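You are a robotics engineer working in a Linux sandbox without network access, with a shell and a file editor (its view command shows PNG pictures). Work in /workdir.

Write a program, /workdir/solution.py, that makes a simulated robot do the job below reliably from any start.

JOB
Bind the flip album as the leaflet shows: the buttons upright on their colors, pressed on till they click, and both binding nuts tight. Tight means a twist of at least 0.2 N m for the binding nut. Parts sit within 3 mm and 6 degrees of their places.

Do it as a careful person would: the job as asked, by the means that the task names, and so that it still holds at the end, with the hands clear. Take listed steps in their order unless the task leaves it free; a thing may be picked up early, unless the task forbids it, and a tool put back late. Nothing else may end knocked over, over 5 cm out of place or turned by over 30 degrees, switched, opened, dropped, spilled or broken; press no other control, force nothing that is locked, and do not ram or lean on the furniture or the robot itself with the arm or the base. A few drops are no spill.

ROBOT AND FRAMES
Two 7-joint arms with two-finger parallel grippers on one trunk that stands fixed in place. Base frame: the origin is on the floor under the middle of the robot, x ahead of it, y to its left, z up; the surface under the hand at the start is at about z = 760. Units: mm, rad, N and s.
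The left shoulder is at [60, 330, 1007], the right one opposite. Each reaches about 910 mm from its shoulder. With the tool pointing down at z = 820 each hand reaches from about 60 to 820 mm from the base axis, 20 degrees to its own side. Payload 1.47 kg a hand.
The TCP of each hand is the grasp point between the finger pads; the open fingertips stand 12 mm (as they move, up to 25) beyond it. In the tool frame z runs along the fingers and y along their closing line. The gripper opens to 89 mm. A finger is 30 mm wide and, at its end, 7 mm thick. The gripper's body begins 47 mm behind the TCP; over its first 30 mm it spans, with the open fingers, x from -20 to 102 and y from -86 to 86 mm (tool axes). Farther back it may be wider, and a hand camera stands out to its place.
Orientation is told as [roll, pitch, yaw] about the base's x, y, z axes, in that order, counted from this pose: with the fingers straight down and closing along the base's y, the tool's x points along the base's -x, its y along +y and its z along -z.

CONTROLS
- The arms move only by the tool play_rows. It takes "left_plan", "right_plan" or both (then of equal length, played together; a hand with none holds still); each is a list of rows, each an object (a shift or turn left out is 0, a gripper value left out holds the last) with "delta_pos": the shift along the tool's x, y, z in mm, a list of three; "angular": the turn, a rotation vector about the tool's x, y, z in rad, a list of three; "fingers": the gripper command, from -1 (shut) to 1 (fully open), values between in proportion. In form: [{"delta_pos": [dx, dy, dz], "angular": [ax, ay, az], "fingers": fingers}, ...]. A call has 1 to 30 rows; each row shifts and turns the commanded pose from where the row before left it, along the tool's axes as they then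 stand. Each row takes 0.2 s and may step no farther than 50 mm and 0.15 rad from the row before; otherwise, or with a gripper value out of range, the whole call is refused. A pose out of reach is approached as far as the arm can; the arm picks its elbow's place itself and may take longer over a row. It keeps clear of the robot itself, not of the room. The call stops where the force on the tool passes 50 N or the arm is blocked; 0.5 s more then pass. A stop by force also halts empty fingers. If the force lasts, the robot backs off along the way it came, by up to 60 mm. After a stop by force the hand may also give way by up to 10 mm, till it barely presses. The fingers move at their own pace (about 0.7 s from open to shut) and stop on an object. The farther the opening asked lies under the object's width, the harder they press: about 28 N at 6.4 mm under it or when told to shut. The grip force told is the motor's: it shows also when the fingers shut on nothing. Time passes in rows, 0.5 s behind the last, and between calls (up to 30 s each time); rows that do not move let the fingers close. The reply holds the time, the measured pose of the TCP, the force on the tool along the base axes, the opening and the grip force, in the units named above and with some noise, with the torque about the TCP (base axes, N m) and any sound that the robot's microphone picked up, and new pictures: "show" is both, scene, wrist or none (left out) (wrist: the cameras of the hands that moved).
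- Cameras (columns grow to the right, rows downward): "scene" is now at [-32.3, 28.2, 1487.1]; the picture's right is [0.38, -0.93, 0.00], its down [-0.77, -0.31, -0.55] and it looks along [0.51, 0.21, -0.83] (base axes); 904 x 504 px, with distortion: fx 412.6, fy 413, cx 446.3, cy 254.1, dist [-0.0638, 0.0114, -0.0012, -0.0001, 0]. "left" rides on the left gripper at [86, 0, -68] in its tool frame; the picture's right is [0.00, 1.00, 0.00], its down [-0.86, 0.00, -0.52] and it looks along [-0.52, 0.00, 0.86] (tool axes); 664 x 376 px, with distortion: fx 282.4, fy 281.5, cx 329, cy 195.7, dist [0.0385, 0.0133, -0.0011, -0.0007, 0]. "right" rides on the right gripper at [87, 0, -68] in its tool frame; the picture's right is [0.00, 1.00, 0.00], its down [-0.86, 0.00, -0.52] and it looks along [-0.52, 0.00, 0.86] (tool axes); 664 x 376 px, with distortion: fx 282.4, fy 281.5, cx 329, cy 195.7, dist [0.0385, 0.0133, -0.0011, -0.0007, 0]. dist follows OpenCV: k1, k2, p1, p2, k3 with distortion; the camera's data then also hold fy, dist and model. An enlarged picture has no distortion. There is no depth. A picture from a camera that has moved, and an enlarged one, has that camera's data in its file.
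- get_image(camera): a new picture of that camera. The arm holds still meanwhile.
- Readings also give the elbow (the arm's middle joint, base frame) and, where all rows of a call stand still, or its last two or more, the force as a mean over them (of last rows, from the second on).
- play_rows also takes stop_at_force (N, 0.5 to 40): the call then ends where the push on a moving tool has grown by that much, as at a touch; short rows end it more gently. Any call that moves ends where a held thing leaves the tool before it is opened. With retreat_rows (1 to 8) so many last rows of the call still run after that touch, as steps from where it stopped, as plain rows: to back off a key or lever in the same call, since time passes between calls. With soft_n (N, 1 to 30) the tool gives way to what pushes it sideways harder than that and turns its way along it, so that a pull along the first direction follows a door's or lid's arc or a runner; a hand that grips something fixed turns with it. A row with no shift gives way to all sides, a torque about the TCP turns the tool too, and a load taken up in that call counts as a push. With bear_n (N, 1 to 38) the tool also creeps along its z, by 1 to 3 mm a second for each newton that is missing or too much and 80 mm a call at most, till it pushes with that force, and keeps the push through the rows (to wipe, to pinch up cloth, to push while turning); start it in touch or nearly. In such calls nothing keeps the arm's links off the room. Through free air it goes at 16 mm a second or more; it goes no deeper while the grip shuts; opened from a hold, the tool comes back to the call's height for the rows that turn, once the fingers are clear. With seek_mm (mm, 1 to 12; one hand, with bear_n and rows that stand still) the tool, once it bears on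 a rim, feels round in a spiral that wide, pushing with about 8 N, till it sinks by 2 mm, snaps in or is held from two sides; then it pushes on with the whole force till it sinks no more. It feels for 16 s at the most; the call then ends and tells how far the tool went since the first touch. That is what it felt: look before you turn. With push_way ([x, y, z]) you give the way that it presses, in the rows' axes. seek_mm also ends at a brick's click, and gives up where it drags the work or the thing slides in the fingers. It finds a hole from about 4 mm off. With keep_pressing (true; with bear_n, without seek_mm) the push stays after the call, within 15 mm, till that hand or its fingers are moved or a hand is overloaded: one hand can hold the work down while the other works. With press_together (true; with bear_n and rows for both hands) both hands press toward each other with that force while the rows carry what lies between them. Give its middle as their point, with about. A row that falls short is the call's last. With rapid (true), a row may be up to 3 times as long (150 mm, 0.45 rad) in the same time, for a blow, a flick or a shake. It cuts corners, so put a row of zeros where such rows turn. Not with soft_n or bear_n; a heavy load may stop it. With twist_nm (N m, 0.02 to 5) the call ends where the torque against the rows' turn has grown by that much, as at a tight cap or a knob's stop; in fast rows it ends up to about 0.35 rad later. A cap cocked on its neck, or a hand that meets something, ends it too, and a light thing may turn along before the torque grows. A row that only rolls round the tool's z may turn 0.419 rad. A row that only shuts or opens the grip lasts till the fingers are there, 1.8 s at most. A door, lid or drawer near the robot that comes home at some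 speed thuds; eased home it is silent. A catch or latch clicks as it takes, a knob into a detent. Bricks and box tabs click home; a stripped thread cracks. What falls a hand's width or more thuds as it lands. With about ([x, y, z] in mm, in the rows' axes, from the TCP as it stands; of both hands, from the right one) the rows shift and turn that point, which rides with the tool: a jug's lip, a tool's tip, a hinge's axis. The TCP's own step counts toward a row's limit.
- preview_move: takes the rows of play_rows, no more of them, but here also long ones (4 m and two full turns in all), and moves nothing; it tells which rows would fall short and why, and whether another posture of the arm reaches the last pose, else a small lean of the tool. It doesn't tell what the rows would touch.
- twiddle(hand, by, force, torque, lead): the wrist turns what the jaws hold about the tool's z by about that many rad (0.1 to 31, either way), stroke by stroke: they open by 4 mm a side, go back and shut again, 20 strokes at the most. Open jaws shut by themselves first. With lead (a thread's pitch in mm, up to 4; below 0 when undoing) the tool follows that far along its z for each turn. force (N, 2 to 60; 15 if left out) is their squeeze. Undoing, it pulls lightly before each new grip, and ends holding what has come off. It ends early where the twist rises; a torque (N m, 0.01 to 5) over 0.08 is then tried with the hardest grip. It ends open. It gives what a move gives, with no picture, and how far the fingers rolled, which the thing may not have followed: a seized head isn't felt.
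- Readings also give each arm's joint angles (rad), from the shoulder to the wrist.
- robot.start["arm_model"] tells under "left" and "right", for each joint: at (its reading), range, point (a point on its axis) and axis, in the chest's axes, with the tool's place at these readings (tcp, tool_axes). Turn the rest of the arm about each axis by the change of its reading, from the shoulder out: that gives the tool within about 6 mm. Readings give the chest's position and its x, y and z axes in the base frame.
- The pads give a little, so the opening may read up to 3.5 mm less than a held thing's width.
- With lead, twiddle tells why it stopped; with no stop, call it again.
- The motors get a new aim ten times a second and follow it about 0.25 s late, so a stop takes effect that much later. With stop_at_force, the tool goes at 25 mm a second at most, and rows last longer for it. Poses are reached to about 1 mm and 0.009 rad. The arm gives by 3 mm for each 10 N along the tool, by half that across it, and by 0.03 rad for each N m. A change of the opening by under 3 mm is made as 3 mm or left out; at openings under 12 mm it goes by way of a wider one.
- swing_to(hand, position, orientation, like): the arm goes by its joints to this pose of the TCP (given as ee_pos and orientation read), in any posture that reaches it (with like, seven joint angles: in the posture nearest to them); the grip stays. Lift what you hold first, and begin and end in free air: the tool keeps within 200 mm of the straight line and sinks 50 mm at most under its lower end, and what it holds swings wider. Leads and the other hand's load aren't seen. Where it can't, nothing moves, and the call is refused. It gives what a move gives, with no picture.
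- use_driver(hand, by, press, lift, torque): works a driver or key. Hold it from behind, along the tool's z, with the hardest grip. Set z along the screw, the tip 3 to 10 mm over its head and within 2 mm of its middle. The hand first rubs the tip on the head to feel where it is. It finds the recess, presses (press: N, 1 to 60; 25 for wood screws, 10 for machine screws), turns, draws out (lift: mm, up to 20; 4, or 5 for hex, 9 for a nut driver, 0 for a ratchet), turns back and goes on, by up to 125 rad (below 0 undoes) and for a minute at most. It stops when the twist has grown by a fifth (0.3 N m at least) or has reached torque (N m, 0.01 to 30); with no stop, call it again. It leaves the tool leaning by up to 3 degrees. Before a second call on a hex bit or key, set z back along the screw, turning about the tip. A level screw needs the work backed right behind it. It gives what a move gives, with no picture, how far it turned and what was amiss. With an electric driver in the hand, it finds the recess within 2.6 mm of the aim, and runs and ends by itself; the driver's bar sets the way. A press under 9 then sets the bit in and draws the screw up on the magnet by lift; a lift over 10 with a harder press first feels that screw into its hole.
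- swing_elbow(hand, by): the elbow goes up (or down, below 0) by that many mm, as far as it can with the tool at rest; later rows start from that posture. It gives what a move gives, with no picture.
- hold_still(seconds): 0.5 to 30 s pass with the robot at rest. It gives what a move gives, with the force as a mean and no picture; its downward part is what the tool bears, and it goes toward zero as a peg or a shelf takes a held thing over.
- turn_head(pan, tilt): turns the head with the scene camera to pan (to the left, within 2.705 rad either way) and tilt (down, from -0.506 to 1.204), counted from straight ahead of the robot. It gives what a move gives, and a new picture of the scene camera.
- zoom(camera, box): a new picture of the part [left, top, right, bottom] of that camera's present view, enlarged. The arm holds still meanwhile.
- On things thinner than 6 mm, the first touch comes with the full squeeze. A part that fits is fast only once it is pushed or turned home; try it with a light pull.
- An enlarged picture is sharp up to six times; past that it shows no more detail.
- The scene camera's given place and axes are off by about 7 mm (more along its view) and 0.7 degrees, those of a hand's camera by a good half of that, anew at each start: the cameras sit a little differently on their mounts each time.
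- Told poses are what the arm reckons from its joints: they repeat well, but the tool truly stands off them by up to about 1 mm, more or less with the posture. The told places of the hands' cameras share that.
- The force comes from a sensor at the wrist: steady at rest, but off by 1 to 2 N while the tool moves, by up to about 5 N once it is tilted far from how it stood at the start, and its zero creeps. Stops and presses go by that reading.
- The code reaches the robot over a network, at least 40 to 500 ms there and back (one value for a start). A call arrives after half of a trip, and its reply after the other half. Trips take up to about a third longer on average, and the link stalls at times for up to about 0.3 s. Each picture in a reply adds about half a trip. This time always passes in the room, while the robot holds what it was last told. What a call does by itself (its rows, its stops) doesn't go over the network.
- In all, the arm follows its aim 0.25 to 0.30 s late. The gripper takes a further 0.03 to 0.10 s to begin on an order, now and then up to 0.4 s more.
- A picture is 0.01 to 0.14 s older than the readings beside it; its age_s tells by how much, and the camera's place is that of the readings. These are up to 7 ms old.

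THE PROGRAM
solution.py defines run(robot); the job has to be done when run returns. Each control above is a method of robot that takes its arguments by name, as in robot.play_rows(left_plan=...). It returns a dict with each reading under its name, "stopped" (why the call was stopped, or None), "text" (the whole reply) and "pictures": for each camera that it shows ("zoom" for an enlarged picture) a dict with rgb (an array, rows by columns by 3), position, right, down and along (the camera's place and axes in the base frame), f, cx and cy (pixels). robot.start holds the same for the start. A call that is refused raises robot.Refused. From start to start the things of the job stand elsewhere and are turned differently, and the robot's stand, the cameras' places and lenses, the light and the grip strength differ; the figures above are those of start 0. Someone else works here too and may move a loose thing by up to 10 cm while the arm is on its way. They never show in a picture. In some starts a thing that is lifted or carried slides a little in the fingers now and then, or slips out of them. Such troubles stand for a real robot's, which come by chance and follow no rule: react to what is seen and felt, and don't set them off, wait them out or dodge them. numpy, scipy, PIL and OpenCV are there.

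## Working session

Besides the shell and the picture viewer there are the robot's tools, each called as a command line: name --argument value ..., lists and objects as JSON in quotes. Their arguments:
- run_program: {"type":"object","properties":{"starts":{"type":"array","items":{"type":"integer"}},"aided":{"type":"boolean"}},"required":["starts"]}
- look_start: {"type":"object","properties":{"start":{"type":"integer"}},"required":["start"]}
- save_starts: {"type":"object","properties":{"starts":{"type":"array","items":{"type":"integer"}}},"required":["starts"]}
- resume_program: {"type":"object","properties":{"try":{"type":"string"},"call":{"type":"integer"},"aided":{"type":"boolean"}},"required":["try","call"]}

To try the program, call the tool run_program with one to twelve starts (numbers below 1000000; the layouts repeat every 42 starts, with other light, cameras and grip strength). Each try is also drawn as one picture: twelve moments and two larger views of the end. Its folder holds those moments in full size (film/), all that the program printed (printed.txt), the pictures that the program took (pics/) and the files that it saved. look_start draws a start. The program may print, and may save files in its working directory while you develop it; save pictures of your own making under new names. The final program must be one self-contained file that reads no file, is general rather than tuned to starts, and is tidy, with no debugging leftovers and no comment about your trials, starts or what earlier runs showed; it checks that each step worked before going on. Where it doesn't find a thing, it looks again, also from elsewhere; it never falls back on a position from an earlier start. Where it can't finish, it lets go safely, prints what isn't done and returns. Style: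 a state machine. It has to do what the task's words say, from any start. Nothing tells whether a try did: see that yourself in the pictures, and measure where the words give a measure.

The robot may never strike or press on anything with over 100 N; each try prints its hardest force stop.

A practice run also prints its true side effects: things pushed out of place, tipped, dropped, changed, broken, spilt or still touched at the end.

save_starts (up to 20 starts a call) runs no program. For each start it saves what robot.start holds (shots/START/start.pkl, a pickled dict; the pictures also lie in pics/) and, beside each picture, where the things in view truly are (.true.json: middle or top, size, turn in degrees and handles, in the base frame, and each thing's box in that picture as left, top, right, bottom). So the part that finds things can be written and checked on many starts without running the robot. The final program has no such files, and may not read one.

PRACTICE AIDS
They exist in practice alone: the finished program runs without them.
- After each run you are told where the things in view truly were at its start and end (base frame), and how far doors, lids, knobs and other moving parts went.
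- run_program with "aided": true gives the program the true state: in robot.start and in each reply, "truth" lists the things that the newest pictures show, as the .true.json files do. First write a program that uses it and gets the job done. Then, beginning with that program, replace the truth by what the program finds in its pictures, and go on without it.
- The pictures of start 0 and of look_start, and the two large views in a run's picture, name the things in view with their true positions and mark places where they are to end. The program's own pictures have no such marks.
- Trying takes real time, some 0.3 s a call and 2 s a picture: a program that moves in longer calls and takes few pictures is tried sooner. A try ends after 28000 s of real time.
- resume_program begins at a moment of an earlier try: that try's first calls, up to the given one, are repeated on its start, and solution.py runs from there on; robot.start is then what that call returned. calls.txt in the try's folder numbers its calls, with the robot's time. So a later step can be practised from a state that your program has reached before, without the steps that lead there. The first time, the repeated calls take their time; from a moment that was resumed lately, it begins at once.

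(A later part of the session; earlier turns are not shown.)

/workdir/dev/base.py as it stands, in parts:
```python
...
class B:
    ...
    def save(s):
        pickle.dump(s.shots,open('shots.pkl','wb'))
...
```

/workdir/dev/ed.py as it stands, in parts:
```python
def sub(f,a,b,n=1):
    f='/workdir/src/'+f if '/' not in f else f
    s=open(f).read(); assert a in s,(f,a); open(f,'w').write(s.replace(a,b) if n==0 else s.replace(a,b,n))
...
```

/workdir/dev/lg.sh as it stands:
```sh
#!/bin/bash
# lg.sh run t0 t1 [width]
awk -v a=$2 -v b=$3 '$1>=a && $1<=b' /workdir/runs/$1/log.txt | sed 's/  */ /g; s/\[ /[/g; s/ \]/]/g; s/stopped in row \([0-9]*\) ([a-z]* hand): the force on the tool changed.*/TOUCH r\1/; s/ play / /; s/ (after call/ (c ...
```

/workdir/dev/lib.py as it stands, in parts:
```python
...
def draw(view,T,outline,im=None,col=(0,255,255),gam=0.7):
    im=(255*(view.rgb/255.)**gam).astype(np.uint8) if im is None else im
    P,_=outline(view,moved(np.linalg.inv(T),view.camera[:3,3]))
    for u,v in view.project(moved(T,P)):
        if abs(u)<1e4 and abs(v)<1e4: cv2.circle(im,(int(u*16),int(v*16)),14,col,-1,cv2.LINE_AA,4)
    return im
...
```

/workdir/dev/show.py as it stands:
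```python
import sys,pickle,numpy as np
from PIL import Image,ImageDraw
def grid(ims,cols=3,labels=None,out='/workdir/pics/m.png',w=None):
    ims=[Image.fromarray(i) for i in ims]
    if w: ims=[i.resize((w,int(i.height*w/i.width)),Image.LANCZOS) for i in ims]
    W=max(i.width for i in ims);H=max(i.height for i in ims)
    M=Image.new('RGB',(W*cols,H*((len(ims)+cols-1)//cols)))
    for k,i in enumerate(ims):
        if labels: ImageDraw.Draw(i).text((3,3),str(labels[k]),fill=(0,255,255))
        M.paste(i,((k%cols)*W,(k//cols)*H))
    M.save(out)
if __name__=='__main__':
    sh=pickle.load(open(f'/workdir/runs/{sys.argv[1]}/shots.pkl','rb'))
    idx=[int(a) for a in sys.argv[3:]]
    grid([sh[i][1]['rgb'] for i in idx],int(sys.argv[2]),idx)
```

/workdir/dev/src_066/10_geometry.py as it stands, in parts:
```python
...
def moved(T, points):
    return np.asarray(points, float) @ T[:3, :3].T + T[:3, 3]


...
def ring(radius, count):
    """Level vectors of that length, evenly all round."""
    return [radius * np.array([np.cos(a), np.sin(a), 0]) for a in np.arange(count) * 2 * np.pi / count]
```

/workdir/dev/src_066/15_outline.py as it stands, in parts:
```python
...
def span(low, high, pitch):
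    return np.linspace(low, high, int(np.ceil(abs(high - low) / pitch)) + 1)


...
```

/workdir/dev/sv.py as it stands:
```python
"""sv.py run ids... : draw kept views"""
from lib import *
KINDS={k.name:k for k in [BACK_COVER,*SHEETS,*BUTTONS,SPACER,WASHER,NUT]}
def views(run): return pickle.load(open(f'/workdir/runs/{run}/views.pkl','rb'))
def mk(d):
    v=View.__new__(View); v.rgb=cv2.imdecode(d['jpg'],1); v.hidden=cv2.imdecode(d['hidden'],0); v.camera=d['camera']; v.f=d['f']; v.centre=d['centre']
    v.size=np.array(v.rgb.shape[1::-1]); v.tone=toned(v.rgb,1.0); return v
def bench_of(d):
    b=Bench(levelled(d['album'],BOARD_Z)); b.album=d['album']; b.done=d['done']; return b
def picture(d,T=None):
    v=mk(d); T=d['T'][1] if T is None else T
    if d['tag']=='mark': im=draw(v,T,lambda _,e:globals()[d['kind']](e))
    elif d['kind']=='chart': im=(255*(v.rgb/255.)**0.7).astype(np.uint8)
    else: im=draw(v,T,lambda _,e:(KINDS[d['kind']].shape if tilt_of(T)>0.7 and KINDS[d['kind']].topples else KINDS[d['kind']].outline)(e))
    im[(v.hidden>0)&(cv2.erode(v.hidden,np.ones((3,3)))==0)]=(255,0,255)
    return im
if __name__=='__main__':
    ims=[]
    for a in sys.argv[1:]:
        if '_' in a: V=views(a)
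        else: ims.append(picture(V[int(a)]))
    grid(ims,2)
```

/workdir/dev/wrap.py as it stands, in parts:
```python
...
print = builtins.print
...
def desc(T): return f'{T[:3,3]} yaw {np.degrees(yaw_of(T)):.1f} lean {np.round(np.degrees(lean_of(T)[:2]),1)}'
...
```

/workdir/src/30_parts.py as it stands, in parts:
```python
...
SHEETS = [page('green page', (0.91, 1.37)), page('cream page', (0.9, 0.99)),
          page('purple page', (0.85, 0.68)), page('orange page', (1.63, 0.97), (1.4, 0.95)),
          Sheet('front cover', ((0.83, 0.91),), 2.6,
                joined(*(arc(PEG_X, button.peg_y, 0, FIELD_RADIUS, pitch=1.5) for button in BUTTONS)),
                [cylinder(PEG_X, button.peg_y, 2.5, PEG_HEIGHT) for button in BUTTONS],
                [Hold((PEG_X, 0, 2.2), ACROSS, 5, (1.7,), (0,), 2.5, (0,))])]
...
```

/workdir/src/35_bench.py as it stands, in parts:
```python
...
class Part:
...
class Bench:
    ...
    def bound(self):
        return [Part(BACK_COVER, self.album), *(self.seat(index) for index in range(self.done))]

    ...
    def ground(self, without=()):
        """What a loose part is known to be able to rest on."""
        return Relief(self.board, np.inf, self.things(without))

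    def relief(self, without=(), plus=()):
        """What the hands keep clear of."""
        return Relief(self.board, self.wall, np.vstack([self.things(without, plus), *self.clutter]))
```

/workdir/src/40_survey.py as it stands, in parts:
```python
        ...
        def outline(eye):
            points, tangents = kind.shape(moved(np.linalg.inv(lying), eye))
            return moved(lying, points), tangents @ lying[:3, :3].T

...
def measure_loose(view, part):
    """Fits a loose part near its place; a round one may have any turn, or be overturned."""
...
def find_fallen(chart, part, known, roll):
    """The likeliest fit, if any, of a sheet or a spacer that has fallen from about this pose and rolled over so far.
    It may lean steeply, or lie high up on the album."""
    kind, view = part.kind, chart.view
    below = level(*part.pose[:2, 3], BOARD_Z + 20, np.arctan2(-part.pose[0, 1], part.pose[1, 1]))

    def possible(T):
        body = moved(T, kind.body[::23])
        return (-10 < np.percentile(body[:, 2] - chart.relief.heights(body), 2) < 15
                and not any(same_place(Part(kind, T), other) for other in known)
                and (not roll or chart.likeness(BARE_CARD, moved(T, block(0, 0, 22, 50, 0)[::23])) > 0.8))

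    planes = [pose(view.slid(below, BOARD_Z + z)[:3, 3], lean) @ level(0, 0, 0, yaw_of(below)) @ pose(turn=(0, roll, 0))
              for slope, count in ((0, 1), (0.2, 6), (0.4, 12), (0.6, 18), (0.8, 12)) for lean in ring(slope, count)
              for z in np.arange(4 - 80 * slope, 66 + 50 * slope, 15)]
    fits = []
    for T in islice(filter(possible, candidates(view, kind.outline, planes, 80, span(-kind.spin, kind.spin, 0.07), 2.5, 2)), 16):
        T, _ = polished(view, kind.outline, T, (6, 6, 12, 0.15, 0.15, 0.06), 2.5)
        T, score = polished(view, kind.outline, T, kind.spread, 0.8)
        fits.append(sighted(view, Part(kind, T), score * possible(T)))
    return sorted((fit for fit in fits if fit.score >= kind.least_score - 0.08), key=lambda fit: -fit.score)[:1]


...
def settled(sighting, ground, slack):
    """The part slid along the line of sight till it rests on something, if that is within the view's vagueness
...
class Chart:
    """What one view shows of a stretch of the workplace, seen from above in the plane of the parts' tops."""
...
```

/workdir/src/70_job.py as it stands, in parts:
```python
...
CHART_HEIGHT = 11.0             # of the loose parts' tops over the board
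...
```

```bash
cd /workdir; dev/lg.sh 067_start196 880 1400 220 | grep -v " c[0-9]* " | head -120
```

```text
 884.7 measure#80 bat button 0.99 shift [1.86 -0.07 -0.52] tilt 22 [700.05 117.9 773.01] yaw -122.4 lean [-0. 21.9] | err [0.19 -0.1 0.37] true yaw 146.0 tilt 21
 884.7 CHOOSE step 13 (c 401)
 884.7 plan bat button left RELAY gap 12 w 22 G [5.28 -5.28 20.09] yaw 135.0 lean [24.3 24.3] tool [700.78 116.29 794.32] yaw 11.2 lean [7.1 -11.8] goal [654.77 195.18 777.75] yaw 120.1 lean [0. 0.] cpu 0.9
 884.7 PICK step 13 (c 401)
 900.5 CARRY step 13 (c 407)
 907.1 !! SETBACK the bat button slipped out of the fingers
 907.1 RECOVER step 13 (c 408)
 908.3 SEARCH step 13 (c 409)
 912.2 sightings#81 2 of 2 missing []
 912.2 bat button 0.70 [-8.24 -35.22 57.82] yaw 56.6 lean [-70.1 46.4] tilt 84
 912.2 bat button 0.70 [127.69 -42.94 -6.] yaw -45.0 lean [26.4 178.1] tilt 180
 919.4 measure#83 bat button 0.61 shift [-2. 2.11 7.54] tilt 157 [560.7 141.23 826.24] yaw -108.9 lean [126.7 -92.8] | err [-140.14 5.81 65.85] true yaw -179.0 tilt 180
 930.1 measure#84 bat button 0.71 shift [-5.43 -2.15 8.87] tilt 158 [559.66 139.91 827.52] yaw 37.9 lean [-117. 106.7] | err [-143.58 1.55 67.17] true yaw -179.0 tilt 180
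 934.8 measure#85 bat button 0.86 shift [-0.34 -0.18 0.51] tilt 180 [702.19 137.12 760.51] yaw 0.0 lean [107.3 144.5] | err [0.19 0.12 0.51] true yaw -179.0 tilt 180
 934.8 CHOOSE step 13 (c 418)
 934.8 plan bat button left DRAG gap 0 w 10.0 G [5.29 -2.84 -34.81] yaw 180.0 lean [129.2 -125.3] tool [698.24 141.39 794.82] yaw 15.0 lean [0. 0.] goal [667.48 137.15 766.] yaw 0.0 lean [107.3 144.5] cpu 1.1
 934.8 DRAG step 13 (c 418)
 950.7 CHOOSE step 13 (c 423)
 950.7 plan bat button left RELAY gap 6 w 22 G [-5.1 0. -29.22] yaw 180.0 lean [-0. -158.8] tool [668.96 132.26 795.22] yaw 106.8 lean [20.3 6.1] goal [584.99 15.09 784.36] yaw 30.1 lean [-45.1 77.9] cpu 1.0
 950.7 LOOK step 13 (c 423)
 955.4 measure#86 bat button 0.15 shift [14.94 -9.11 6.83] tilt 86 [677.63 126.64 778.17] yaw -163.8 lean [24.1 -82.6] | err [-18.58 -8.96 12.83] true yaw -179.0 tilt 180
 961.3 measure#87 bat button 0.16 shift [18.54 -2.75 12.69] tilt 60 [681.8 133.38 786.18] yaw -166.6 lean [14. -58.6] | err [-14.98 -2.61 18.69] true yaw -179.0 tilt 180
 961.3 !! SETBACK the bat button is not where it was seen
 961.3 RECOVER step 13 (c 427)
 961.3 SEARCH step 13 (c 427)
 967.6 sightings#88 2 of 2 missing []
 967.6 bat button 0.70 [126.87 -42.46 -6.02] yaw -14.0 lean [-22.1 178.6] tilt 180
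 967.6 bat button 0.70 [-6.37 -46.86 62.69] yaw -43.2 lean [51.2 54.2] tilt 75
 974.0 measure#90 bat button 0.96 shift [0.6 -0.16 1.04] tilt 180 [702.33 137.64 760.94] yaw 0.0 lean [9. 179.8] | err [1.33 0.64 0.94] true yaw -179.0 tilt 180
 974.0 CHOOSE step 13 (c 431)
 974.0 plan bat button left DRAG gap 0 w 10.0 G [4.65 3.8 -34.81] yaw 0.0 lean [-32.4 -177.1] tool [698.23 142.13 794.96] yaw 15.0 lean [-0. -0.] goal [663.58 176.78 766.] yaw 0.0 lean [9. 179.8] cpu 1.0
 974.0 DRAG step 13 (c 431)
 992.6 CHOOSE step 13 (c 436)
 992.6 plan bat button left RELAY gap 12 w 22 G [0. 5.1 -29.22] yaw 90.0 lean [-158.8 0.] tool [664.1 181.86 795.22] yaw -95.8 lean [-21.1 2.1] goal [575.07 -44.92 784.36] yaw 120.1 lean [-45.1 77.9] cpu 0.9
 992.6 LOOK step 13 (c 436)
 1002.1 measure#91 bat button 0.17 shift [14.7 -10.56 5.65] tilt 60 [678.11 170.56 779.13] yaw 92.2 lean [-60.2 -2.3] | err [-23.72 24.22 11.65] true yaw -164.0 tilt 180
 1012.2 measure#92 bat button 0.11 shift [7.75 -14.87 6.62] tilt 60 [667.01 161.57 780.1] yaw -175.5 lean [4.8 -60.] | err [-30.66 19.92 12.62] true yaw -164.0 tilt 180
 1012.2 !! SETBACK the bat button is not where it was seen
 1012.2 RECOVER step 13 (c 442)
 1012.2 SEARCH step 13 (c 442)
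 1022.9 sightings#93 2 of 2 missing []
 1022.9 bat button 0.70 [-8.65 -34.9 57.92] yaw 57.9 lean [-70.9 44.7] tilt 84
 1022.9 bat button 0.70 [127.54 -37.86 -5.87] yaw 26.6 lean [2.7 180.] tilt 180
 1031.2 measure#95 bat button 0.65 shift [-1.65 1.41 3.42] tilt 60 [561.83 146.71 829.29] yaw 90.7 lean [-60.2 -0.7] | err [-140.12 0.37 61.8] true yaw -164.0 tilt 180
 1041.8 measure#96 bat button 0.67 shift [-5.44 -2.47 8.61] tilt 158 [559.34 139.84 827.35] yaw 37.5 lean [-116.5 107.2] | err [-143.91 -3.52 66.99] true yaw -164.0 tilt 180
 1046.3 measure#97 bat button 0.85 shift [-0.06 0.13 0.26] tilt 180 [702.32 142.48 760.35] yaw 0.0 lean [-133.4 120.9] | err [0.32 0.48 0.35] true yaw -164.0 tilt 180
 1046.3 CHOOSE step 13 (c 452)
 1046.3 plan bat button left DRAG gap 0 w 10.0 G [-4.64 3.8 -34.81] yaw 90.0 lean [179.4 -14.7] tool [698.24 146.74 794.88] yaw 15.0 lean [0. 0.] goal [663.59 103.61 766.] yaw 0.0 lean [-133.4 120.9] cpu 1.2
 1046.3 DRAG step 13 (c 452)
 1063.3 CHOOSE step 13 (c 457)
 1063.3 plan bat button left RELAY gap 12 w 22 G [5.1 0. -29.22] yaw 0.0 lean [0. 158.8] tool [664.09 98.53 795.22] yaw 95.6 lean [21.1 2.1] goal [584.99 15.09 784.36] yaw -149.9 lean [-45.1 77.9] cpu 1.0
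 1063.3 LOOK step 13 (c 457)
 1067.8 measure#98 bat button 0.19 shift [14.29 -5.75 7.71] tilt 60 [677.72 93.52 781.2] yaw -92.1 lean [60.2 -2.2] | err [-22.11 -41.14 13.71] true yaw -165.0 tilt 180
 1073.6 measure#99 bat button 0.09 shift [18.32 -10.63 11.11] tilt 53 [685.88 92.65 785.14] yaw -5.0 lean [4.3 52.6] | err [-18.09 -46.03 17.11] true yaw -165.0 tilt 180
 1073.6 !! SETBACK the bat button is not where it was seen
 1073.6 RECOVER step 13 (c 461)
 1083.8 SEARCH step 13 (c 463)
 1092.3 sightings#100 2 of 2 missing []
 1092.3 bat button 0.70 [126.51 -40.29 -7.99] yaw 108.4 lean [-15.4 -179.3] tilt 180
 1092.3 bat button 0.70 [-10.8 -46.03 54.95] yaw -68.7 lean [83.9 32.6] tilt 90
 1101.0 measure#102 bat button 0.89 shift [-0.02 -0.26 0.52] tilt 180 [700.58 138.71 760.53] yaw 0.0 lean [-77. 162.7] | err [0.58 -0.29 0.53] true yaw -165.0 tilt 180
 1101.0 CHOOSE step 13 (c 468)
 1101.0 CHOOSE step 13 (c 468)
 1101.0 LOOK step 13 (c 468)
 1105.8 measure#103 bat button 0.91 shift [-0.27 -0.63 0.31] tilt 180 [700.48 138.42 760.33] yaw 0.0 lean [-60.7 169.4] | err [0.48 -0.58 0.33] true yaw -165.0 tilt 180
 1105.8 CHOOSE step 13 (c 470)
 1105.8 CHOOSE step 13 (c 470)
 1105.8 plan bat button left DRAG gap 0 w 10.0 G [-0. 0. -34.81] yaw 90.0 lean [151.3 -97.5] tool [700.57 138.6 794.87] yaw 15.0 lean [0. -0.] goal [668.23 151.99 766.] yaw 0.0 lean [-60.7 169.4] cpu 1.2
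 1105.8 LOOK step 13 (c 470)
 1127.5 measure#104 bat button 0.90 shift [0.18 0.54 0.] tilt 180 [700.74 139.14 760.06] yaw 0.0 lean [144.6 107.2] | err [0.74 0.14 0.06] true yaw -165.0 tilt 180
 1127.5 CHOOSE step 13 (c 476)
 1127.5 plan bat button left DRAG gap 0 w 10.0 G [0. 0. -34.81] yaw -45.0 lean [-178.8 -20.5] tool [700.75 139.14 794.86] yaw 15.0 lean [0. 0.] goal [668.41 152.54 766.] yaw 0.0 lean [144.6 107.2] cpu 1.1
 1127.5 DRAG step 13 (c 476)
 1142.8 CHOOSE step 13 (c 481)
 1142.8 plan bat button left RELAY gap 12 w 22 G [5.1 0. -29.22] yaw 0.0 lean [0. 158.8] tool [669.9 157.42 795.22] yaw -106.9 lean [-20.3 6.2] goal [654.94 60.18 784.36] yaw -119.9 lean [-78. 44.9] cpu 0.9
 1142.8 LOOK step 13 (c 481)
 1151.9 measure#105 bat button 0.22 shift [14.98 -13.36 2.84] tilt 90 [688.35 139.88 773.84] yaw 8.1 lean [-12.7 89.1] | err [-17.61 -1.83 8.84] true yaw -161.0 tilt 180
 1156.8 measure#106 bat button 0.19 shift [7.85 5.8 14.05] tilt 63 [680.72 158.3 787.32] yaw -1.6 lean [0.6 63.1] | err [-24.73 17.34 20.05] true yaw -161.0 tilt 180
 1156.8 !! SETBACK the bat button is not where it was seen
 1156.8 RECOVER step 13 (c 486)
 1156.8 SEARCH step 13 (c 486)
 1161.4 sightings#107 2 of 2 missing []
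 1161.4 bat button 0.70 [-7.98 -35.01 60.72] yaw 48.9 lean [-57.7 50.5] tilt 77
 1161.4 bat button 0.70 [125.93 -39.41 -5.58] yaw -86.4 lean [3.2 180.] tilt 180
 1169.4 measure#109 bat button 0.65 shift [-4.15 -0.3 -0.37] tilt 157 [560.79 142.18 827.57] yaw -125.2 lean [133. -84.3] | err [-139.19 2.8 67.19] true yaw -161.0 tilt 180
 1180.0 measure#110 bat button 0.67 shift [-8.51 -5.95 2.49] tilt 159 [559.18 137.74 830.37] yaw -10.9 lean [36.9 154.9] | err [-143.54 -2.85 70.05] true yaw -161.0 tilt 180
 1184.7 measure#111 bat button 0.92 shift [-0.31 0.53 0.07] tilt 180 [700.54 141.26 760.17] yaw 0.0 lean [92.6 154.3] | err [-0.46 0.26 0.17] true yaw -161.0 tilt 180
 1184.7 CHOOSE step 13 (c 495)
 1184.7 plan bat button left DRAG gap 0 w 10.0 G [0. -0. -34.81] yaw 76.0 lean [-1.6 -180.] tool [700.56 141.27 794.94] yaw 15.0 lean [-0. 0.] goal [668.22 127.87 766.] yaw 0.0 lean [92.6 154.3] cpu 1.1
 1184.7 DRAG step 13 (c 495)
 1201.0 CHOOSE step 13 (c 500)
 1201.0 plan bat button left RELAY gap 12 w 22 G [-0. -5.1 -29.22] yaw -90.0 lean [158.8 -0.] tool [663.72 125.47 795.22] yaw 28.0 lean [10. -18.7] goal [654.94 60.18 784.36] yaw -29.9 lean [-78. 44.9] cpu 0.9
 1201.0 LOOK step 13 (c 500)
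 1203.8 measure#112 bat button 0.30 shift [8.37 -9.5 12.7] tilt 66 [681.17 118.38 785.71] yaw -1.0 lean [-0.1 66.3] | err [-23.41 -21.63 18.7] true yaw -163.0 tilt 180
 1209.6 measure#113 bat button 0.29 shift [17.11 -12.48 11.29] tilt 93 [690.32 115.42 782.] yaw 0.4 lean [-0.6 93.3] | err [-14.67 -24.61 17.29] true yaw -163.0 tilt 180
 1209.6 !! SETBACK the bat button is not where it was seen
 1209.6 RECOVER step 13 (c 504)
 1209.6 SEARCH step 13 (c 504)
 1214.1 sightings#114 2 of 2 missing []
 1214.1 bat button 0.70 [125.93 -40.1 -6.86] yaw 45.0 lean [-8.6 179.8] tilt 180
 1214.1 bat button 0.69 [-14.08 -39.41 59.33] yaw 130.6 lean [-77.6 -66.3] tilt 102
 1223.4 measure#116 bat button 0.98 shift [-0.01 -0.06 0.21] tilt 180 [700.53 139.78 760.3] yaw 0.0 lean [144.6 107.2] | err [0.53 -0.22 0.3] true yaw -163.0 tilt 180
 1223.4 CHOOSE step 13 (c 508)
 1223.4 plan bat button left DRAG gap 0 w 10.0 G [0. 0. -34.81] yaw 0.0 lean [-157.4 -87.4] tool [700.54 139.88 794.85] yaw 15.0 lean [0. -0.] goal [668.01 218.41 766.] yaw 0.0 lean [144.6 107.2] cpu 1.1
 1223.4 DRAG step 13 (c 508)
 1243.2 CHOOSE step 13 (c 513)
 1243.2 plan bat button left RELAY gap 12 w 22 G [5.1 0. -29.22] yaw 0.0 lean [0. 158.8] tool [669.5 223.29 795.22] yaw -106.9 lean [-20.3 6.2] goal [654.94 60.18 784.36] yaw -119.9 lean [-78. 44.9] cpu 1.0
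 1243.2 LOOK step 13 (c 513)
 1252.3 measure#117 bat button 0.19 shift [15.27 7.95 9.17] tilt 87 [688.21 227.15 780.46] yaw 9.1 lean [-13.7 85.6] | err [-16.72 82.36 15.17] true yaw -169.0 tilt 180
 1257.3 measure#118 bat button 0.17 shift [9.37 4.26 10.75] tilt 60 [681.72 222.86 784.24] yaw 2.7 lean [-2.8 60.1] | err [-22.61 78.66 16.75] true yaw -169.0 tilt 180
 1257.3 !! SETBACK the bat button is not where it was seen
 1257.3 RECOVER step 13 (c 518)
 1257.3 SEARCH step 13 (c 518)
 1262.0 sightings#119 2 of 2 missing []
 1262.0 bat button 0.70 [126.31 -36.42 -7.91] yaw 176.4 lean [3.1 -180.] tilt 180
 1262.0 bat button 0.70 [192.18 -67.07 5.09] yaw -31.8 lean [47.5 76.5] tilt 90
 1271.3 measure#121 bat button 0.99 shift [0.24 -0.35 0.05] tilt 180 [700.9 144.52 760.11] yaw 0.0 lean [60.8 169.4] | err [0.9 0.52 0.11] true yaw -169.0 tilt 180
 1271.3 CHOOSE step 13 (c 522)
 1271.3 plan bat button left DRAG gap 0 w 10.0 G [0. 0. -34.81] yaw 0.0 lean [-82.4 -160.1] tool [700.9 144.51 794.89] yaw 15.0 lean [-0. 0.] goal [668.37 65.98 766.] yaw 0.0 lean [60.8 169.4] cpu 1.1
 1271.3 DRAG step 13 (c 522)
```

```bash
cd /workdir; dev/lg.sh 067_start196 1271 1700 220 | grep -v " c[0-9]* " | head -60; cd dev; python sv.py 067_start212 16 17 18 22 23 24
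```

```text
 1271.3 measure#121 bat button 0.99 shift [0.24 -0.35 0.05] tilt 180 [700.9 144.52 760.11] yaw 0.0 lean [60.8 169.4] | err [0.9 0.52 0.11] true yaw -169.0 tilt 180
 1271.3 CHOOSE step 13 (c 522)
 1271.3 plan bat button left DRAG gap 0 w 10.0 G [0. 0. -34.81] yaw 0.0 lean [-82.4 -160.1] tool [700.9 144.51 794.89] yaw 15.0 lean [-0. 0.] goal [668.37 65.98 766.] yaw 0.0 lean [60.8 169.4] cpu 1.1
 1271.3 DRAG step 13 (c 522)
 1296.3 CHOOSE step 13 (c 528)
 1296.3 plan bat button left RELAY gap 12 w 22 G [-0. -5.1 -29.22] yaw -90.0 lean [158.8 -0.] tool [665.13 62.04 795.22] yaw 50.5 lean [16.4 -13.5] goal [654.94 60.18 784.36] yaw -29.9 lean [-78. 44.9] cpu 0.9
 1296.3 LOOK step 13 (c 528)
 1299.6 measure#122 bat button 0.24 shift [8.93 -0.04 13.91] tilt 71 [682.03 65.92 786.54] yaw -1.1 lean [0.3 71.] | err [-21.69 -58.06 13.91] true yaw 161.0 tilt 90
 1305.4 measure#123 bat button 0.18 shift [18.05 -6.81 11.71] tilt 83 [681.47 59.39 783.32] yaw 177.3 lean [-3.8 -82.9] | err [-12.57 -64.83 11.71] true yaw 161.0 tilt 90
 1305.4 !! SETBACK the bat button is not where it was seen
 1305.4 RECOVER step 13 (c 532)
 1305.4 SEARCH step 13 (c 532)
 1310.3 sightings#124 2 of 2 missing []
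 1310.3 bat button 0.70 [126.7 -51.72 4.94] yaw 71.0 lean [-85.1 29.2] tilt 90
 1310.3 bat button 0.70 [-4.33 -53.29 66.9] yaw -40.5 lean [58.4 68.4] tilt 90
 1319.8 measure#126 bat button 0.81 shift [-0.65 0.36 -0.28] tilt 90 [697.69 119.45 770.59] yaw -108.8 lean [85.2 -29.] | err [0.3 0.18 -0.41] true yaw 161.0 tilt 90
 1319.8 CHOOSE step 13 (c 536)
 1319.8 plan bat button left RELAY gap 12 w 22 G [-21.92 0. -5.] yaw 180.0 lean [-0. -90.] tool [699.29 124.02 792.98] yaw 71.2 lean [0. 0.] goal [654.79 180.18 777.] yaw 60.1 lean [-78. 44.9] cpu 0.7
 1319.8 PICK step 13 (c 536)
 1339.6 CARRY step 13 (c 542)
 1345.3 SET_DOWN step 13 (c 543)
 1353.3 CHOOSE step 13 (c 547)
 1353.3 plan bat button left RELAY gap 12 w 22 G [-19.08 0. 9.98] yaw 180.0 lean [-0. -61.4] tool [659.77 188.83 796.08] yaw -119.9 lean [-24.8 14.3] goal [654.75 210.18 781.57] yaw -89.9 lean [0. 0.] cpu 0.7
 1353.3 LOOK step 13 (c 547)
 1355.9 measure#127 bat button 0.71 shift [0.19 -1.86 -0.84] tilt 90 [649.97 169.66 776.16] yaw -120.2 lean [77.8 -45.3] | err [0.48 -0.02 -0.84] true yaw -30.0 tilt 90
 1355.9 CHOOSE step 13 (c 549)
 1355.9 plan bat button left RELAY gap 12 w 22 G [-23.42 0. -5.] yaw 180.0 lean [-0. -90.] tool [652.65 174.31 800.5] yaw 59.8 lean [0. 0.] goal [654.83 150.18 777.] yaw 60.1 lean [-78. 44.9] cpu 0.7
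 1355.9 PICK step 13 (c 549)
 1376.3 CARRY step 13 (c 555)
 1382.2 SET_DOWN step 13 (c 556)
 1391.0 CHOOSE step 13 (c 560)
 1391.0 plan bat button left RELAY gap 12 w 22 G [-19.08 0. 9.98] yaw 180.0 lean [-0. -61.4] tool [659.8 158.83 796.08] yaw -119.9 lean [-24.8 14.3] goal [654.75 210.18 781.57] yaw -89.9 lean [0. 0.] cpu 0.7
 1391.0 LOOK step 13 (c 560)
 1393.6 measure#128 bat button 0.82 shift [0.11 -0.09 -1.2] tilt 90 [654.95 150.08 775.8] yaw 59.8 lean [-77.8 45.2] | err [0.44 -0.25 -1.2] true yaw 150.0 tilt 90
 1393.6 CHOOSE step 13 (c 562)
 1393.6 plan bat button left RELAY gap 12 w 22 G [-19.08 0. 9.98] yaw 180.0 lean [-0. -61.4] tool [660.17 159.07 796.1] yaw -120.2 lean [-24.8 14.4] goal [654.75 210.18 781.57] yaw -89.9 lean [0. 0.] cpu 0.7
 1393.6 PICK step 13 (c 562)
 1410.5 CARRY step 13 (c 568)
 1416.8 SET_DOWN step 13 (c 569)
 1425.4 CHOOSE step 13 (c 573)
 1425.4 plan bat button left BIND gap 12 w 22 G [0. 0. 16.92] yaw -90.0 lean [0. 0.] tool [654.75 210.18 792.92] yaw -179.9 lean [0. 0.] goal [561.8 139.93 830.6] yaw -0.4 lean [0. 0.] cpu 0.0
 1425.4 LOOK step 13 (c 573)
 1430.6 measure#129 bat button 0.94 shift [-0.09 1.45 -0.13] tilt 0 [654.64 211.62 775.87] yaw 74.5 lean [0.1 -0.2] | err [0.66 0.63 -0.13] true yaw -16.0 tilt 0
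 1430.6 CHOOSE step 13 (c 575)
 1430.6 plan bat button left BIND gap 12 w 22 G [0. 0. 16.92] yaw 90.0 lean [0. 0.] tool [654.72 211.62 793.] yaw 164.5 lean [0. 0.] goal [561.8 139.93 830.6] yaw -0.4 lean [0. 0.] cpu 0.0
 1430.6 PICK step 13 (c 575)
 1445.4 CARRY step 13 (c 581)
 1448.9 ALIGN step 13 (c 582)
 1448.9 measure#130 bat button 0.86 shift [-0.03 0.23 0.34] turn [-0.56 -0.16 -0.02] [561.82 165.12 853.95] yaw -0.0 lean [-0.4 -0.1] | err [-0.17 0.08 -0.05] true yaw -90.0 tilt 0
 1448.9 mark#131 0.99 shift [-0.34 -0.73 0.63]
 1448.9 album shift [-0.34 -0.73 0.63] [574.73 181.11 781.43] yaw -0.4 lean [0. 0.]
 1448.9 INSERT step 13 (c 584)
 1460.9 PRESS step 13 (c 588)
 1460.9 measure#132 bat button 0.86 shift [-0. 0.01 0.] turn [0.13 0.13 -0.04] [561.29 139.24 832.06] yaw -0.4 lean [0.1 0.1] | err [0.28 0.25 0.06] true yaw -90.0 tilt 1
 1468.3 LET_GO step 13 (c 591)
 1471.2 CHECK step 13 (c 593)
 1473.1 measure#133 bat button 0.92 shift [1.29 -0.65 0.06] turn [-0.47 -0.12 0.03] [562.75 138.54 831.29] yaw -0.3 lean [-0.5 -0.1] | err [1.76 0.5 0.29] true yaw -90.0 tilt 0
 1473.1 CHOOSE step 14 (c 595)
 1473.1 plan washer left BIND gap 12 w 17 G [0. 0. 18.96] yaw 45.0 lean [0. 0.] tool [494.28 209.95 797.56] yaw 45.1 lean [0. 0.] goal [594.98 220.99 824.83] yaw 119.6 lean [0. 0.] cpu 0.2
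 1473.1 LOOK step 14 (c 595)
```

View /workdir/pics/m.png

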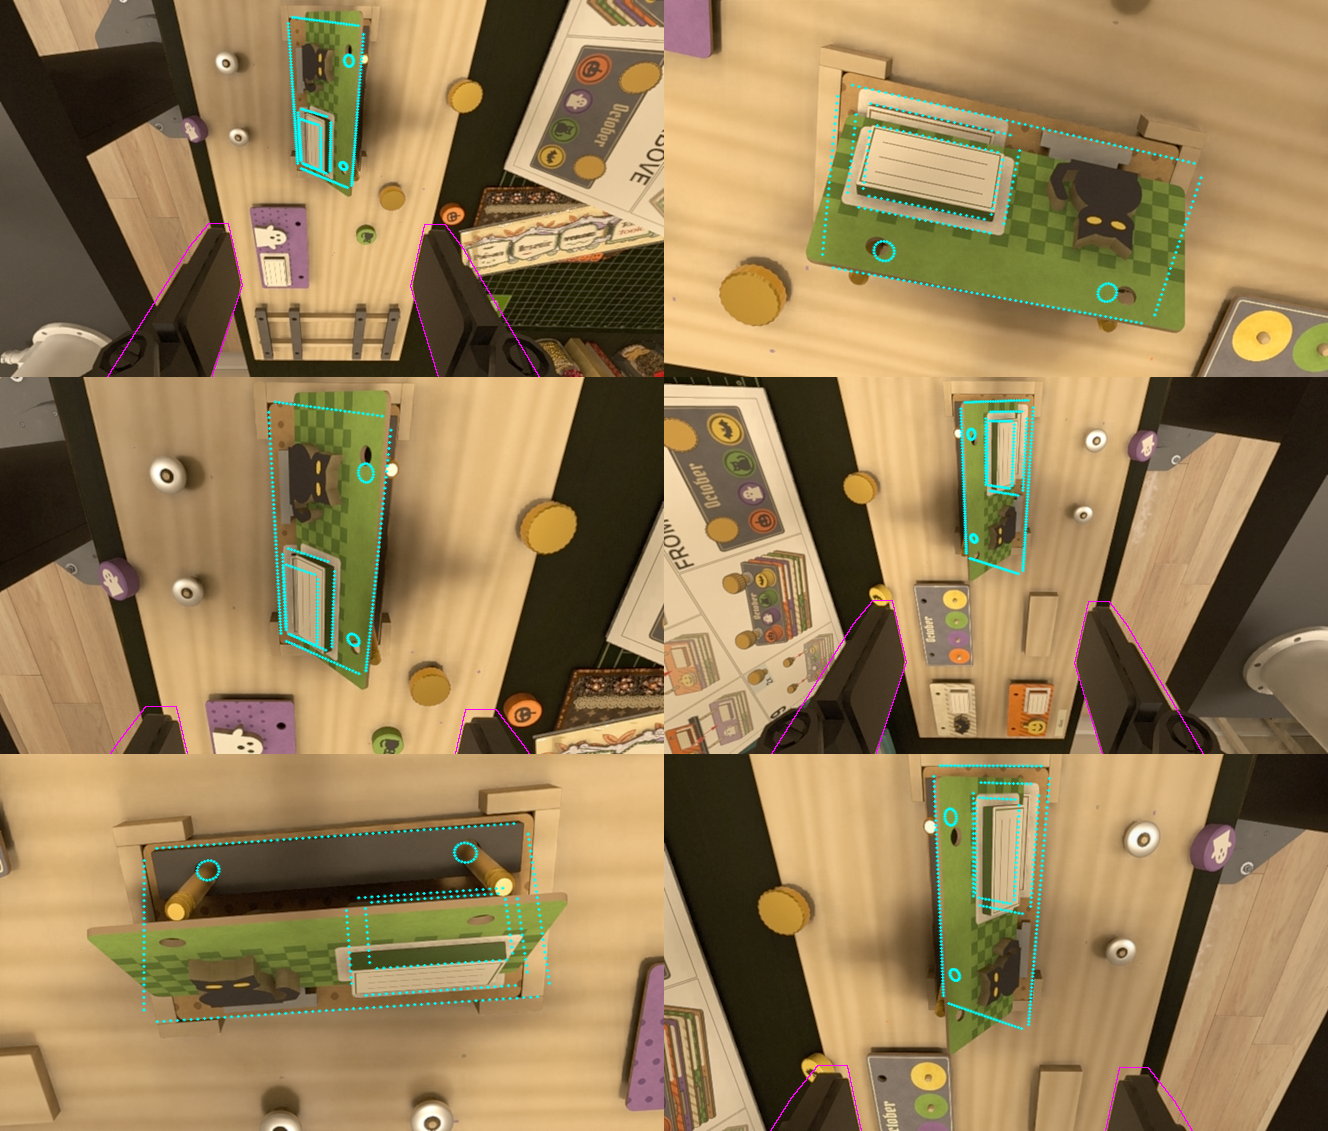

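```bash
cd /workdir/dev; ls; grep -l find_fallen *.py; cat w182.py; cat lib.py; cat exp_resume.py
```

```text
b1.py
base.py
boards.pkl
c1.py
c2.py
c3.py
c4.py
c5.py
c6.py
cal.py
cal2.py
cal3.py
calib_joint.pkl
calib_page.pkl
chk.py
coax.py
drops.py
e0.npy
e_cam.npy
e_ee.npy
ed.py
exp_drop.py
exp_flip.py
exp_flip2.py
exp_nut.py
exp_off.py
exp_reach.py
exp_resume.py
exp_skew.py
exp_tilt.py
exp_unload.py
f1.py
fit0.py
g1.py
h1.py
h2.py
ins.py
k1.py
l1.py
l2.py
l3.py
l4.py
l5.py
l6.py
l7.py
l8.py
l9.py
lg.sh
lib.py
mc.py
mont.py
n1.py
n2.py
n3.py
nuth.py
nw.py
nw2.py
o1.py
o2.py
o3.py
ortho.py
p0.py
p1.py
p2.py
p3.py
p4.py
p5.py
p6.py
phys.py
phys0.py
phys2.py
phys3.py
phys4.py
phys5.py
phys6.py
q1.py
q2.py
q3.py
q4.py
q5.py
res.sh
s1.py
s2.py
s3.py
s4.py
sc.py
show.py
slide.py
slides.py
src_033
src_034
src_039
src_040pre
src_041
src_044
src_047
src_055
src_057
src_059
src_061
src_066
sum.py
sv.py
t1.py
t2.py
t3.py
t4.py
t5.py
t6.py
t7.py
t8.py
t9.py
tail.sh
tt.py
twist.py
two.sh
u1.py
u2.py
u3.py
u4.py
u5.py
u6.py
u7.py
u8.py
u9.py
v1.py
v2.py
v3.py
v4.py
v5.py
v6.py
v7.py
w1.py
w182.py
w182b.py
w2.py
w2x.py
w3.py
w4.py
wrap.py
x1.py
x2.py
x3.py
x4.py
x5.py
x5a.txt
x5b.txt
x6.py
yaw.py
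f1.py
l3.py
l9.py
wrap.py
from nw import *
def P(p,yaw,lean): return pose(p, np.radians([*lean,0])) @ level(0,0,0,np.radians(yaw))
def mk(bx,by,done,loose):
    job=Job(R); B=level(bx,by,BOARD_Z); job.bench=b=Bench(B); b.done=done
    for i in range(5): b.risers.append(Part(SPACER,B@level(-88+44*i,-320,15)))
    for k,(x,y) in zip(SHEETS,[(-52,165),(52,320),(-52,-165),(-52,320),(52,165)]): b.risers.append(Part(k,B@level(x,y,9+k.depth)))
    for y in (30,-30):
        b.risers.append(Part(WASHER,B@level(-80,y,12.6)))
        if done<15: b.loose.append(b.risers[-1])
    for k,x,y in loose: b.loose.append(Part(k,B@level(x,y,k.depth)))
    return job
if __name__=='__main__':
    job=mk(574.8,130.1,13,[(NUT,20.5,-101),(NUT,110.7,256)])
    k=KINDS['bat button']
    for T in (P((654.82,115.11,777),90.1,(-90,-0.1)),P((655.95,116.01,777),90,(-89.2,0)),P((655.95,116.01,777),90,(-90,0)),P((654.82,115.11,777),90,(-89.2,0)),P((655.69,103.71,777),-90.2,(90.5,-.3))):
        part=Part(k,T); print(chain(job,part))
        pl=Planner(job.bench,job.hands,[],part); gs=list(pl.grasps(T,False)); print('   n grasps',len(gs),[(g.hand.name[0],g.gap,round(pl.room(g,T,g.gap,3 if g.gap==12 else 1),2)) for g in gs][:8])
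import sys,pickle,glob,time; sys.path.insert(0,'/workdir/dev')
import numpy as np, cv2
from scipy.spatial.transform import Rotation
from scipy import ndimage
from show import grid
np.set_printoptions(precision=2,suppress=True,linewidth=200)
FAINTEST_EDGE=0.8; FAIR_EDGE=3.0; CLEAR_EDGE=5.0
for f in sorted(glob.glob('/workdir/src/[0-9]*.py')): exec(compile(open(f).read(),f,'exec'))
def load(run,name='shots'): return pickle.load(open(f'/workdir/runs/{run}/{name}.pkl','rb'))
def draw(view,T,outline,im=None,col=(0,255,255),gam=0.7):
    im=(255*(view.rgb/255.)**gam).astype(np.uint8) if im is None else im
    P,_=outline(view,moved(np.linalg.inv(T),view.camera[:3,3]))
    for u,v in view.project(moved(T,P)):
        if abs(u)<1e4 and abs(v)<1e4: cv2.circle(im,(int(u*16),int(v*16)),14,col,-1,cv2.LINE_AA,4)
    return im
def desc(T): return f'{T[:3,3]} yaw {np.degrees(yaw_of(T)):.1f} lean {np.degrees(lean_of(T)[:2])}'
_t=np.arcsin(0.5175)
MOUNT0=pose((86.55,0,-67.5)); MOUNT0[:3,:3]=np.array([[0,1,0],[-np.cos(_t),0,-np.sin(_t)],[-np.sin(_t),0,np.cos(_t)]]).T
def gridded(v,T,half,res,step=10,gam=0.7):
    im=(255*(v.flattened(T,half,res)[0]/255.)**gam).astype(np.uint8)[::-1,::-1].copy(); ov=im.copy(); H,W=im.shape[:2]
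    for x in range(-int(half[0]//step)*step,int(half[0])+1,step):
        r=int(round(H//2-x/res)); cv2.line(ov,(0,r),(W,r),(0,255,255),1); cv2.putText(im,str(x),(0,r),0,0.4,(255,255,255))
    for y in range(-int(half[1]//step)*step,int(half[1])+1,step):
        r=int(round(W//2-y/res)); cv2.line(ov,(r,0),(r,H),(0,255,255),1); cv2.putText(im,str(y),(r,12),0,0.4,(255,255,255))
    return cv2.addWeighted(im,0.75,ov,0.25,0)
def C0():
    e=np.load('/workdir/dev/e0.npy'); M=MOUNT0.copy(); M[:3,3]=np.array([86.6,0,-67])+e[:3]+[0,0,1.25]; M[:3,:3]=cv2.Rodrigues(e[3:6])[0]@M[:3,:3]
    N=MOUNT0.copy(); N[:3,3]=[86.6,0,-67]
    return np.linalg.inv(N)@M

# ---- experiment: take up a job in the middle, with the part lost over the album
_init, _reg = Bench.__init__, Job.register
def init_(self, board):
    _init(self, board); self.done = RESUME_DONE
def register_(self):
    Sheet.least_score = 0.45
    try: nxt = _reg(self)
    finally: del Sheet.least_score
    b = self.bench
    if not any(p.kind is b.seat().kind for p in b.loose): self.last_seen = Part(b.seat().kind, shifted(b.seat().pose, RESUME_LOST))
    return nxt
_check = Job.check
def check_(self):
    nxt = _check(self)
    return self.finish if self.bench.done > RESUME_DONE + RESUME_MORE else nxt
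Bench.__init__, Job.register, Job.check = init_, register_, check_
RESUME_MORE = 0
_link = Link.__init__
def link_(self, robot):
    _link(self, robot) if 'pictures' in robot.start else (robot.start.update(pictures={}), _link(self, robot))
    for c in ('scene', 'left', 'right'): self.lenses[c] = robot.get_image(camera=c)['pictures'][c]
Link.__init__ = link_
```

```bash
cd /workdir/dev; cat f1.py; cat nw.py; cat mc.py; cat ed.py
```

```text
from sv import *
from drops import drops
ims=[]
for run,kn,i,p,o,n in drops(sys.argv[2:]):
    k=KINDS[kn]
    if k.round or (k is SPACER)!=(sys.argv[1]=='s'): continue
    d=views(run)[i]; v=mk(d); t0=time.time()
    yaw=o[2]-np.pi/2 if abs(o[2]-np.pi/2)<1.5 else o[2]+np.pi/2
    s=find_fallen(v,Part(k,level(*p,yaw)),bench_of(d).bound()); T2=s.part.pose
    print(run,kn,i,n,f'{s.score:.2f}',(T2[:3,3]-[p[0],p[1],BOARD_Z]).round(1),np.degrees(lean_of(T2)[:2]).round(),f'yaw {np.degrees(yaw_of(T2)-yaw):.0f} {time.time()-t0:.1f}s',flush=True)
    ims.append(cv2.resize(draw(v,T2,lambda _,e:k.outline(e)),None,fx=0.6,fy=0.6,interpolation=cv2.INTER_AREA))
if sys.argv[1]=='s': grid(ims,4)
from p0 import *
def world(f):
    d=pickle.load(open(f,'rb')); job=Job(R); job.link.now.update(d['now'])
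    job.bench=b=Bench(d['board']); b.album=d['album']; b.done=d['done']; b.wall=WALL_X
    b.loose=[Part(KINDS[n],T) for n,T in d['loose']]
    for n,T in d['risers']:
        b.risers.append(next((p for p in b.loose if p.kind.name==n and np.allclose(p.pose,T)),Part(KINDS[n],T)))
    n,T=d['part'][0]; return job,Part(KINDS[n],T)
def chain(job,part):
    b=job.bench; k=part.kind; out=f'{k.name} {(np.linalg.inv(b.board)@part.pose)[:3,3].round()} t{np.degrees(tilt_of(part.pose)):.0f}'
    for n in range(5):
        b.loose.append(part); part.seen_by=list(job.hands)
        t0=time.time(); plan=next(filter(None,job.plans([part])),None); dt=time.time()-t0
        b.loose.remove(part)
        if plan is None: out+=f' NONE({dt:.0f}s)'; break
        if plan.part is not part:
            out+=f'\n     OTHER {plan.part.kind.name}'; plan.part.pose=at_rest(plan.part.kind,plan.goal); continue
        g=plan.grasp; h=b.relief().room(moved(plan.goal,k.body)); tool=part.pose@g.tool
        out+=f'\n     {plan.way} {g.hand.name[0]}[w{g.width:.0f} gap {g.gap} tip{moved(g.tool,(0,0,fingertip(g.width))).round(1)} roll {g.hand.roll(tool):.1f} tooltilt {np.degrees(tool_tilt(tool)):.0f}>{np.degrees(tool_tilt(plan.goal@g.tool)):.0f} part {np.degrees(tilt_of(plan.goal)):.0f} h {h:.1f} {(np.linalg.inv(b.board)@plan.goal)[:3,3].round()} {dt:.0f}s]'
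        if plan.way=='bind': break
        part=Part(k,at_rest(k,raised(plan.goal,-h)) if plan.way=='relay' else plan.goal)
    return out
if __name__=='__main__':
    for f in sys.argv[2:][int(sys.argv[1])::2]:
        print(f,chain(*world(f'/workdir/runs/{f}.pkl')),flush=True)
from w182 import *
rng=np.random.default_rng(int(sys.argv[1])); N=int(sys.argv[2])
def rest(b,k,T):
    g=b.ground(); body=moved(T,k.body[::7]); return raised(T,-g.room(body+(body.mean(0)-body)*(.1,.1,0)))
def noisy(b,k,T):
    mid=k.middle(T)
    T=turned(T,mid,np.array([*rng.normal(0,.012,2),rng.normal(0,.05)])); T=shifted(T,(*rng.normal(0,1.5,2),0))
    if tilt_of(T)<k.vagueness[0]: T=levelled(T)
    return raised(rest(b,k,T),rng.uniform(-.15,.15))
def chain2(job,part):
    b=job.bench; k=part.kind; out=''
    for n in range(9):
        b.loose.append(part); part.seen_by=list(job.hands)
        plan=next(filter(None,job.plans([part])),None)
        if plan is None and b.wall==WALL_X: b.wall=WALL_X+WALL_GAPS; plan=next(filter(None,job.plans([part])),None)
        b.loose.remove(part)
        if plan is None: return out+' NONE',False
        if plan.part is not part:
            out+=f' other'; plan.part.pose=at_rest(plan.part.kind,plan.goal); continue
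        g=plan.grasp; out+=f' {plan.way}{g.hand.name[0]}{np.degrees(tilt_of(plan.goal)):.0f}{(np.linalg.inv(b.board)@plan.goal)[:3,3].round().astype(int)}'
        if g.hand is not job.hand: job.hands.reverse()
        if plan.way=='bind': return out,n<5
        if plan.way=='relay': b.set_down.append(plan.goal); T=at_rest(k,raised(plan.goal,-b.relief().room(moved(plan.goal,k.body))))
        else: b.dragged.append((part.pose,((plan.goal-part.pose)[:3,3]*(1,1,0))/apart(plan.goal,part.pose))); T=plan.goal
        part=Part(k,noisy(b,k,T))
    return out+' LOOP',False
cases=[(13,BUTTONS[3],(0,np.pi/2,np.pi)),(10,BUTTONS[0],(0,np.pi/2,np.pi)),(16,NUT,(0,0.98,np.pi/2,np.pi)),(17,NUT,(0,0.98,np.pi/2,np.pi)),(14,WASHER,(0,np.pi)),(15,WASHER,(0,np.pi))]
for i in range(N):
    bx,by=rng.choice([425,475,525,575,625]),rng.choice([30,80,130,180]); done,k,tilts=cases[rng.integers(len(cases))]; tilt=rng.choice(tilts)
    others=[s.kind for s in STEPS[done+1:] if s.kind is not WASHER]
    job=mk(bx,by,done,[]); b=job.bench
    if done==14: b.loose.pop()
    for o in others:
        while True:
            T=b.board@level(rng.uniform(-100,100),rng.uniform(-380,380),o.depth)
            if b.ground().room(moved(T,o.body),8)>-0.1: b.loose.append(Part(o,T)); break
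    while True:
        T=b.board@level(rng.uniform(-135,135),np.clip(rng.normal(0,130),-400,400),50,rng.uniform(0,7))@pose(turn=(0,tilt,0))@level(0,0,0,rng.uniform(0,7))
        T=rest(b,k,T); body=moved(T,k.body); h=b.ground().heights(body)
        if np.ptp(h)<0.1 and body[:,2].min()<BOARD_Z+1 and b.ground().room(body,1)>-1: break
    t0=time.time(); out,ok=chain2(job,Part(k,noisy(b,k,T)))
    print('ok ' if ok else 'BAD',bx,by,done,k.name,f't{np.degrees(tilt):.0f}',(np.linalg.inv(b.board)@T)[:3,3].round().astype(int),out,f'{time.time()-t0:.0f}s',flush=True)
def sub(f,a,b,n=1):
    f='/workdir/src/'+f if '/' not in f else f
    s=open(f).read(); assert a in s,(f,a); open(f,'w').write(s.replace(a,b) if n==0 else s.replace(a,b,n))
def between(f,a,b,new):
    f='/workdir/src/'+f if '/' not in f else f
    s=open(f).read(); i=s.index(a); j=s.index(b,i) if b else len(s); open(f,'w').write(s[:i]+new+s[j:])
```

```bash
cd /workdir; PYTHONPATH=dev python - <<'E'
from ed import *
sub('40_survey.py',"for slope, count in ((0, 1), (0.2, 6), (0.4, 12), (0.6, 18), (0.8, 12)) for lean in ring(slope, count)",
 "for slope, count in zip(span(0, 1.2, 0.2), (1, 6, 12, 18, 12, 4, 4)) for lean in ring(slope, count)")
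E
cd dev; cat > y1.py <<'E'
from sv import *
V=views('067_start212'); ims=[]; k=SHEETS[0]
print(span(0,1.2,0.2))
for i in (16,22,48,74):
    d=V[i]; 
    if d['tag']!='fallen': print(i,d['tag']); continue
    v=mk(d); b=bench_of(d); t0=time.time()
    x,y,_=moved(np.linalg.inv(b.board),d['T'][0][:3,3])
    ch=Chart(v,b.relief(),(x,y,CHART_HEIGHT),(170,170))
    out=find_fallen(ch,Part(k,d['T'][0]),b.bound(),0)
    print(i,[(round(s.score,2),desc(s.part.pose)) for s in out],time.time()-t0,flush=True)
    if out:
        ims.append(draw(v,out[0].part.pose,lambda _,e:k.outline(e))); 
        if i==16: T=settled(out[0],b.ground(),4).pose; print(desc(T))
for i in (17,18,24):
    v=mk(V[i]); s=measure_loose(v,Part(k,T)); print(i,s.score,desc(s.part.pose)); ims.append(draw(v,s.part.pose,lambda _,e:k.outline(e)))
    print('  settled',desc(settled(s,b.ground(),0).pose))
    np.save(f'/tmp/T{i}.npy',s.part.pose)
print([t for t in V[16]['truth'] if 'green' in t['name']])
grid(ims,2)
E
python y1.py
```

```text
[0.  0.2 0.4 0.6 0.8 1.  1.2]
16 [(np.float64(0.69), '[475.2   84.6  811.31] yaw -0.6 lean [ -0.96 -52.04]')] 20.895588159561157
[475.2   84.6  811.31] yaw -0.6 lean [ -0.96 -52.04]
22 [(np.float64(0.64), '[470.58  83.91 803.56] yaw 0.3 lean [ -1.45 -34.76]')] 21.53441071510315
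48 [(np.float64(0.69), '[475.    83.42 815.4 ] yaw 0.5 lean [ -1.62 -52.43]')] 21.054874420166016
74 [(np.float64(0.69), '[475.98  83.85 812.29] yaw -0.5 lean [ -0.97 -52.22]')] 20.91924786567688
17 0.9009205537683823 [474.28  84.25 811.15] yaw -0.4 lean [ -0.23 -54.3 ]
  settled [474.12  84.21 811.65] yaw -0.4 lean [ -0.23 -54.3 ]
18 0.6090233297909007 [473.14  84.2  810.04] yaw -0.6 lean [ -0.58 -50.55]
  settled [473.13  84.27 810.29] yaw -0.6 lean [ -0.58 -50.55]
24 0.7090446023380055 [475.34  83.82 812.91] yaw -0.0 lean [ -0.76 -52.88]
  settled [475.34  83.82 812.91] yaw -0.0 lean [ -0.76 -52.88]
[{'name': 'green album page', 'centre': [473.0, 84.0, 813.0], 'size': [120.0, 58.0, 8.0], 'yaw': -90.0, 'tilt': 54, 'foot_top_z': [787.0, 839.0]}]
```

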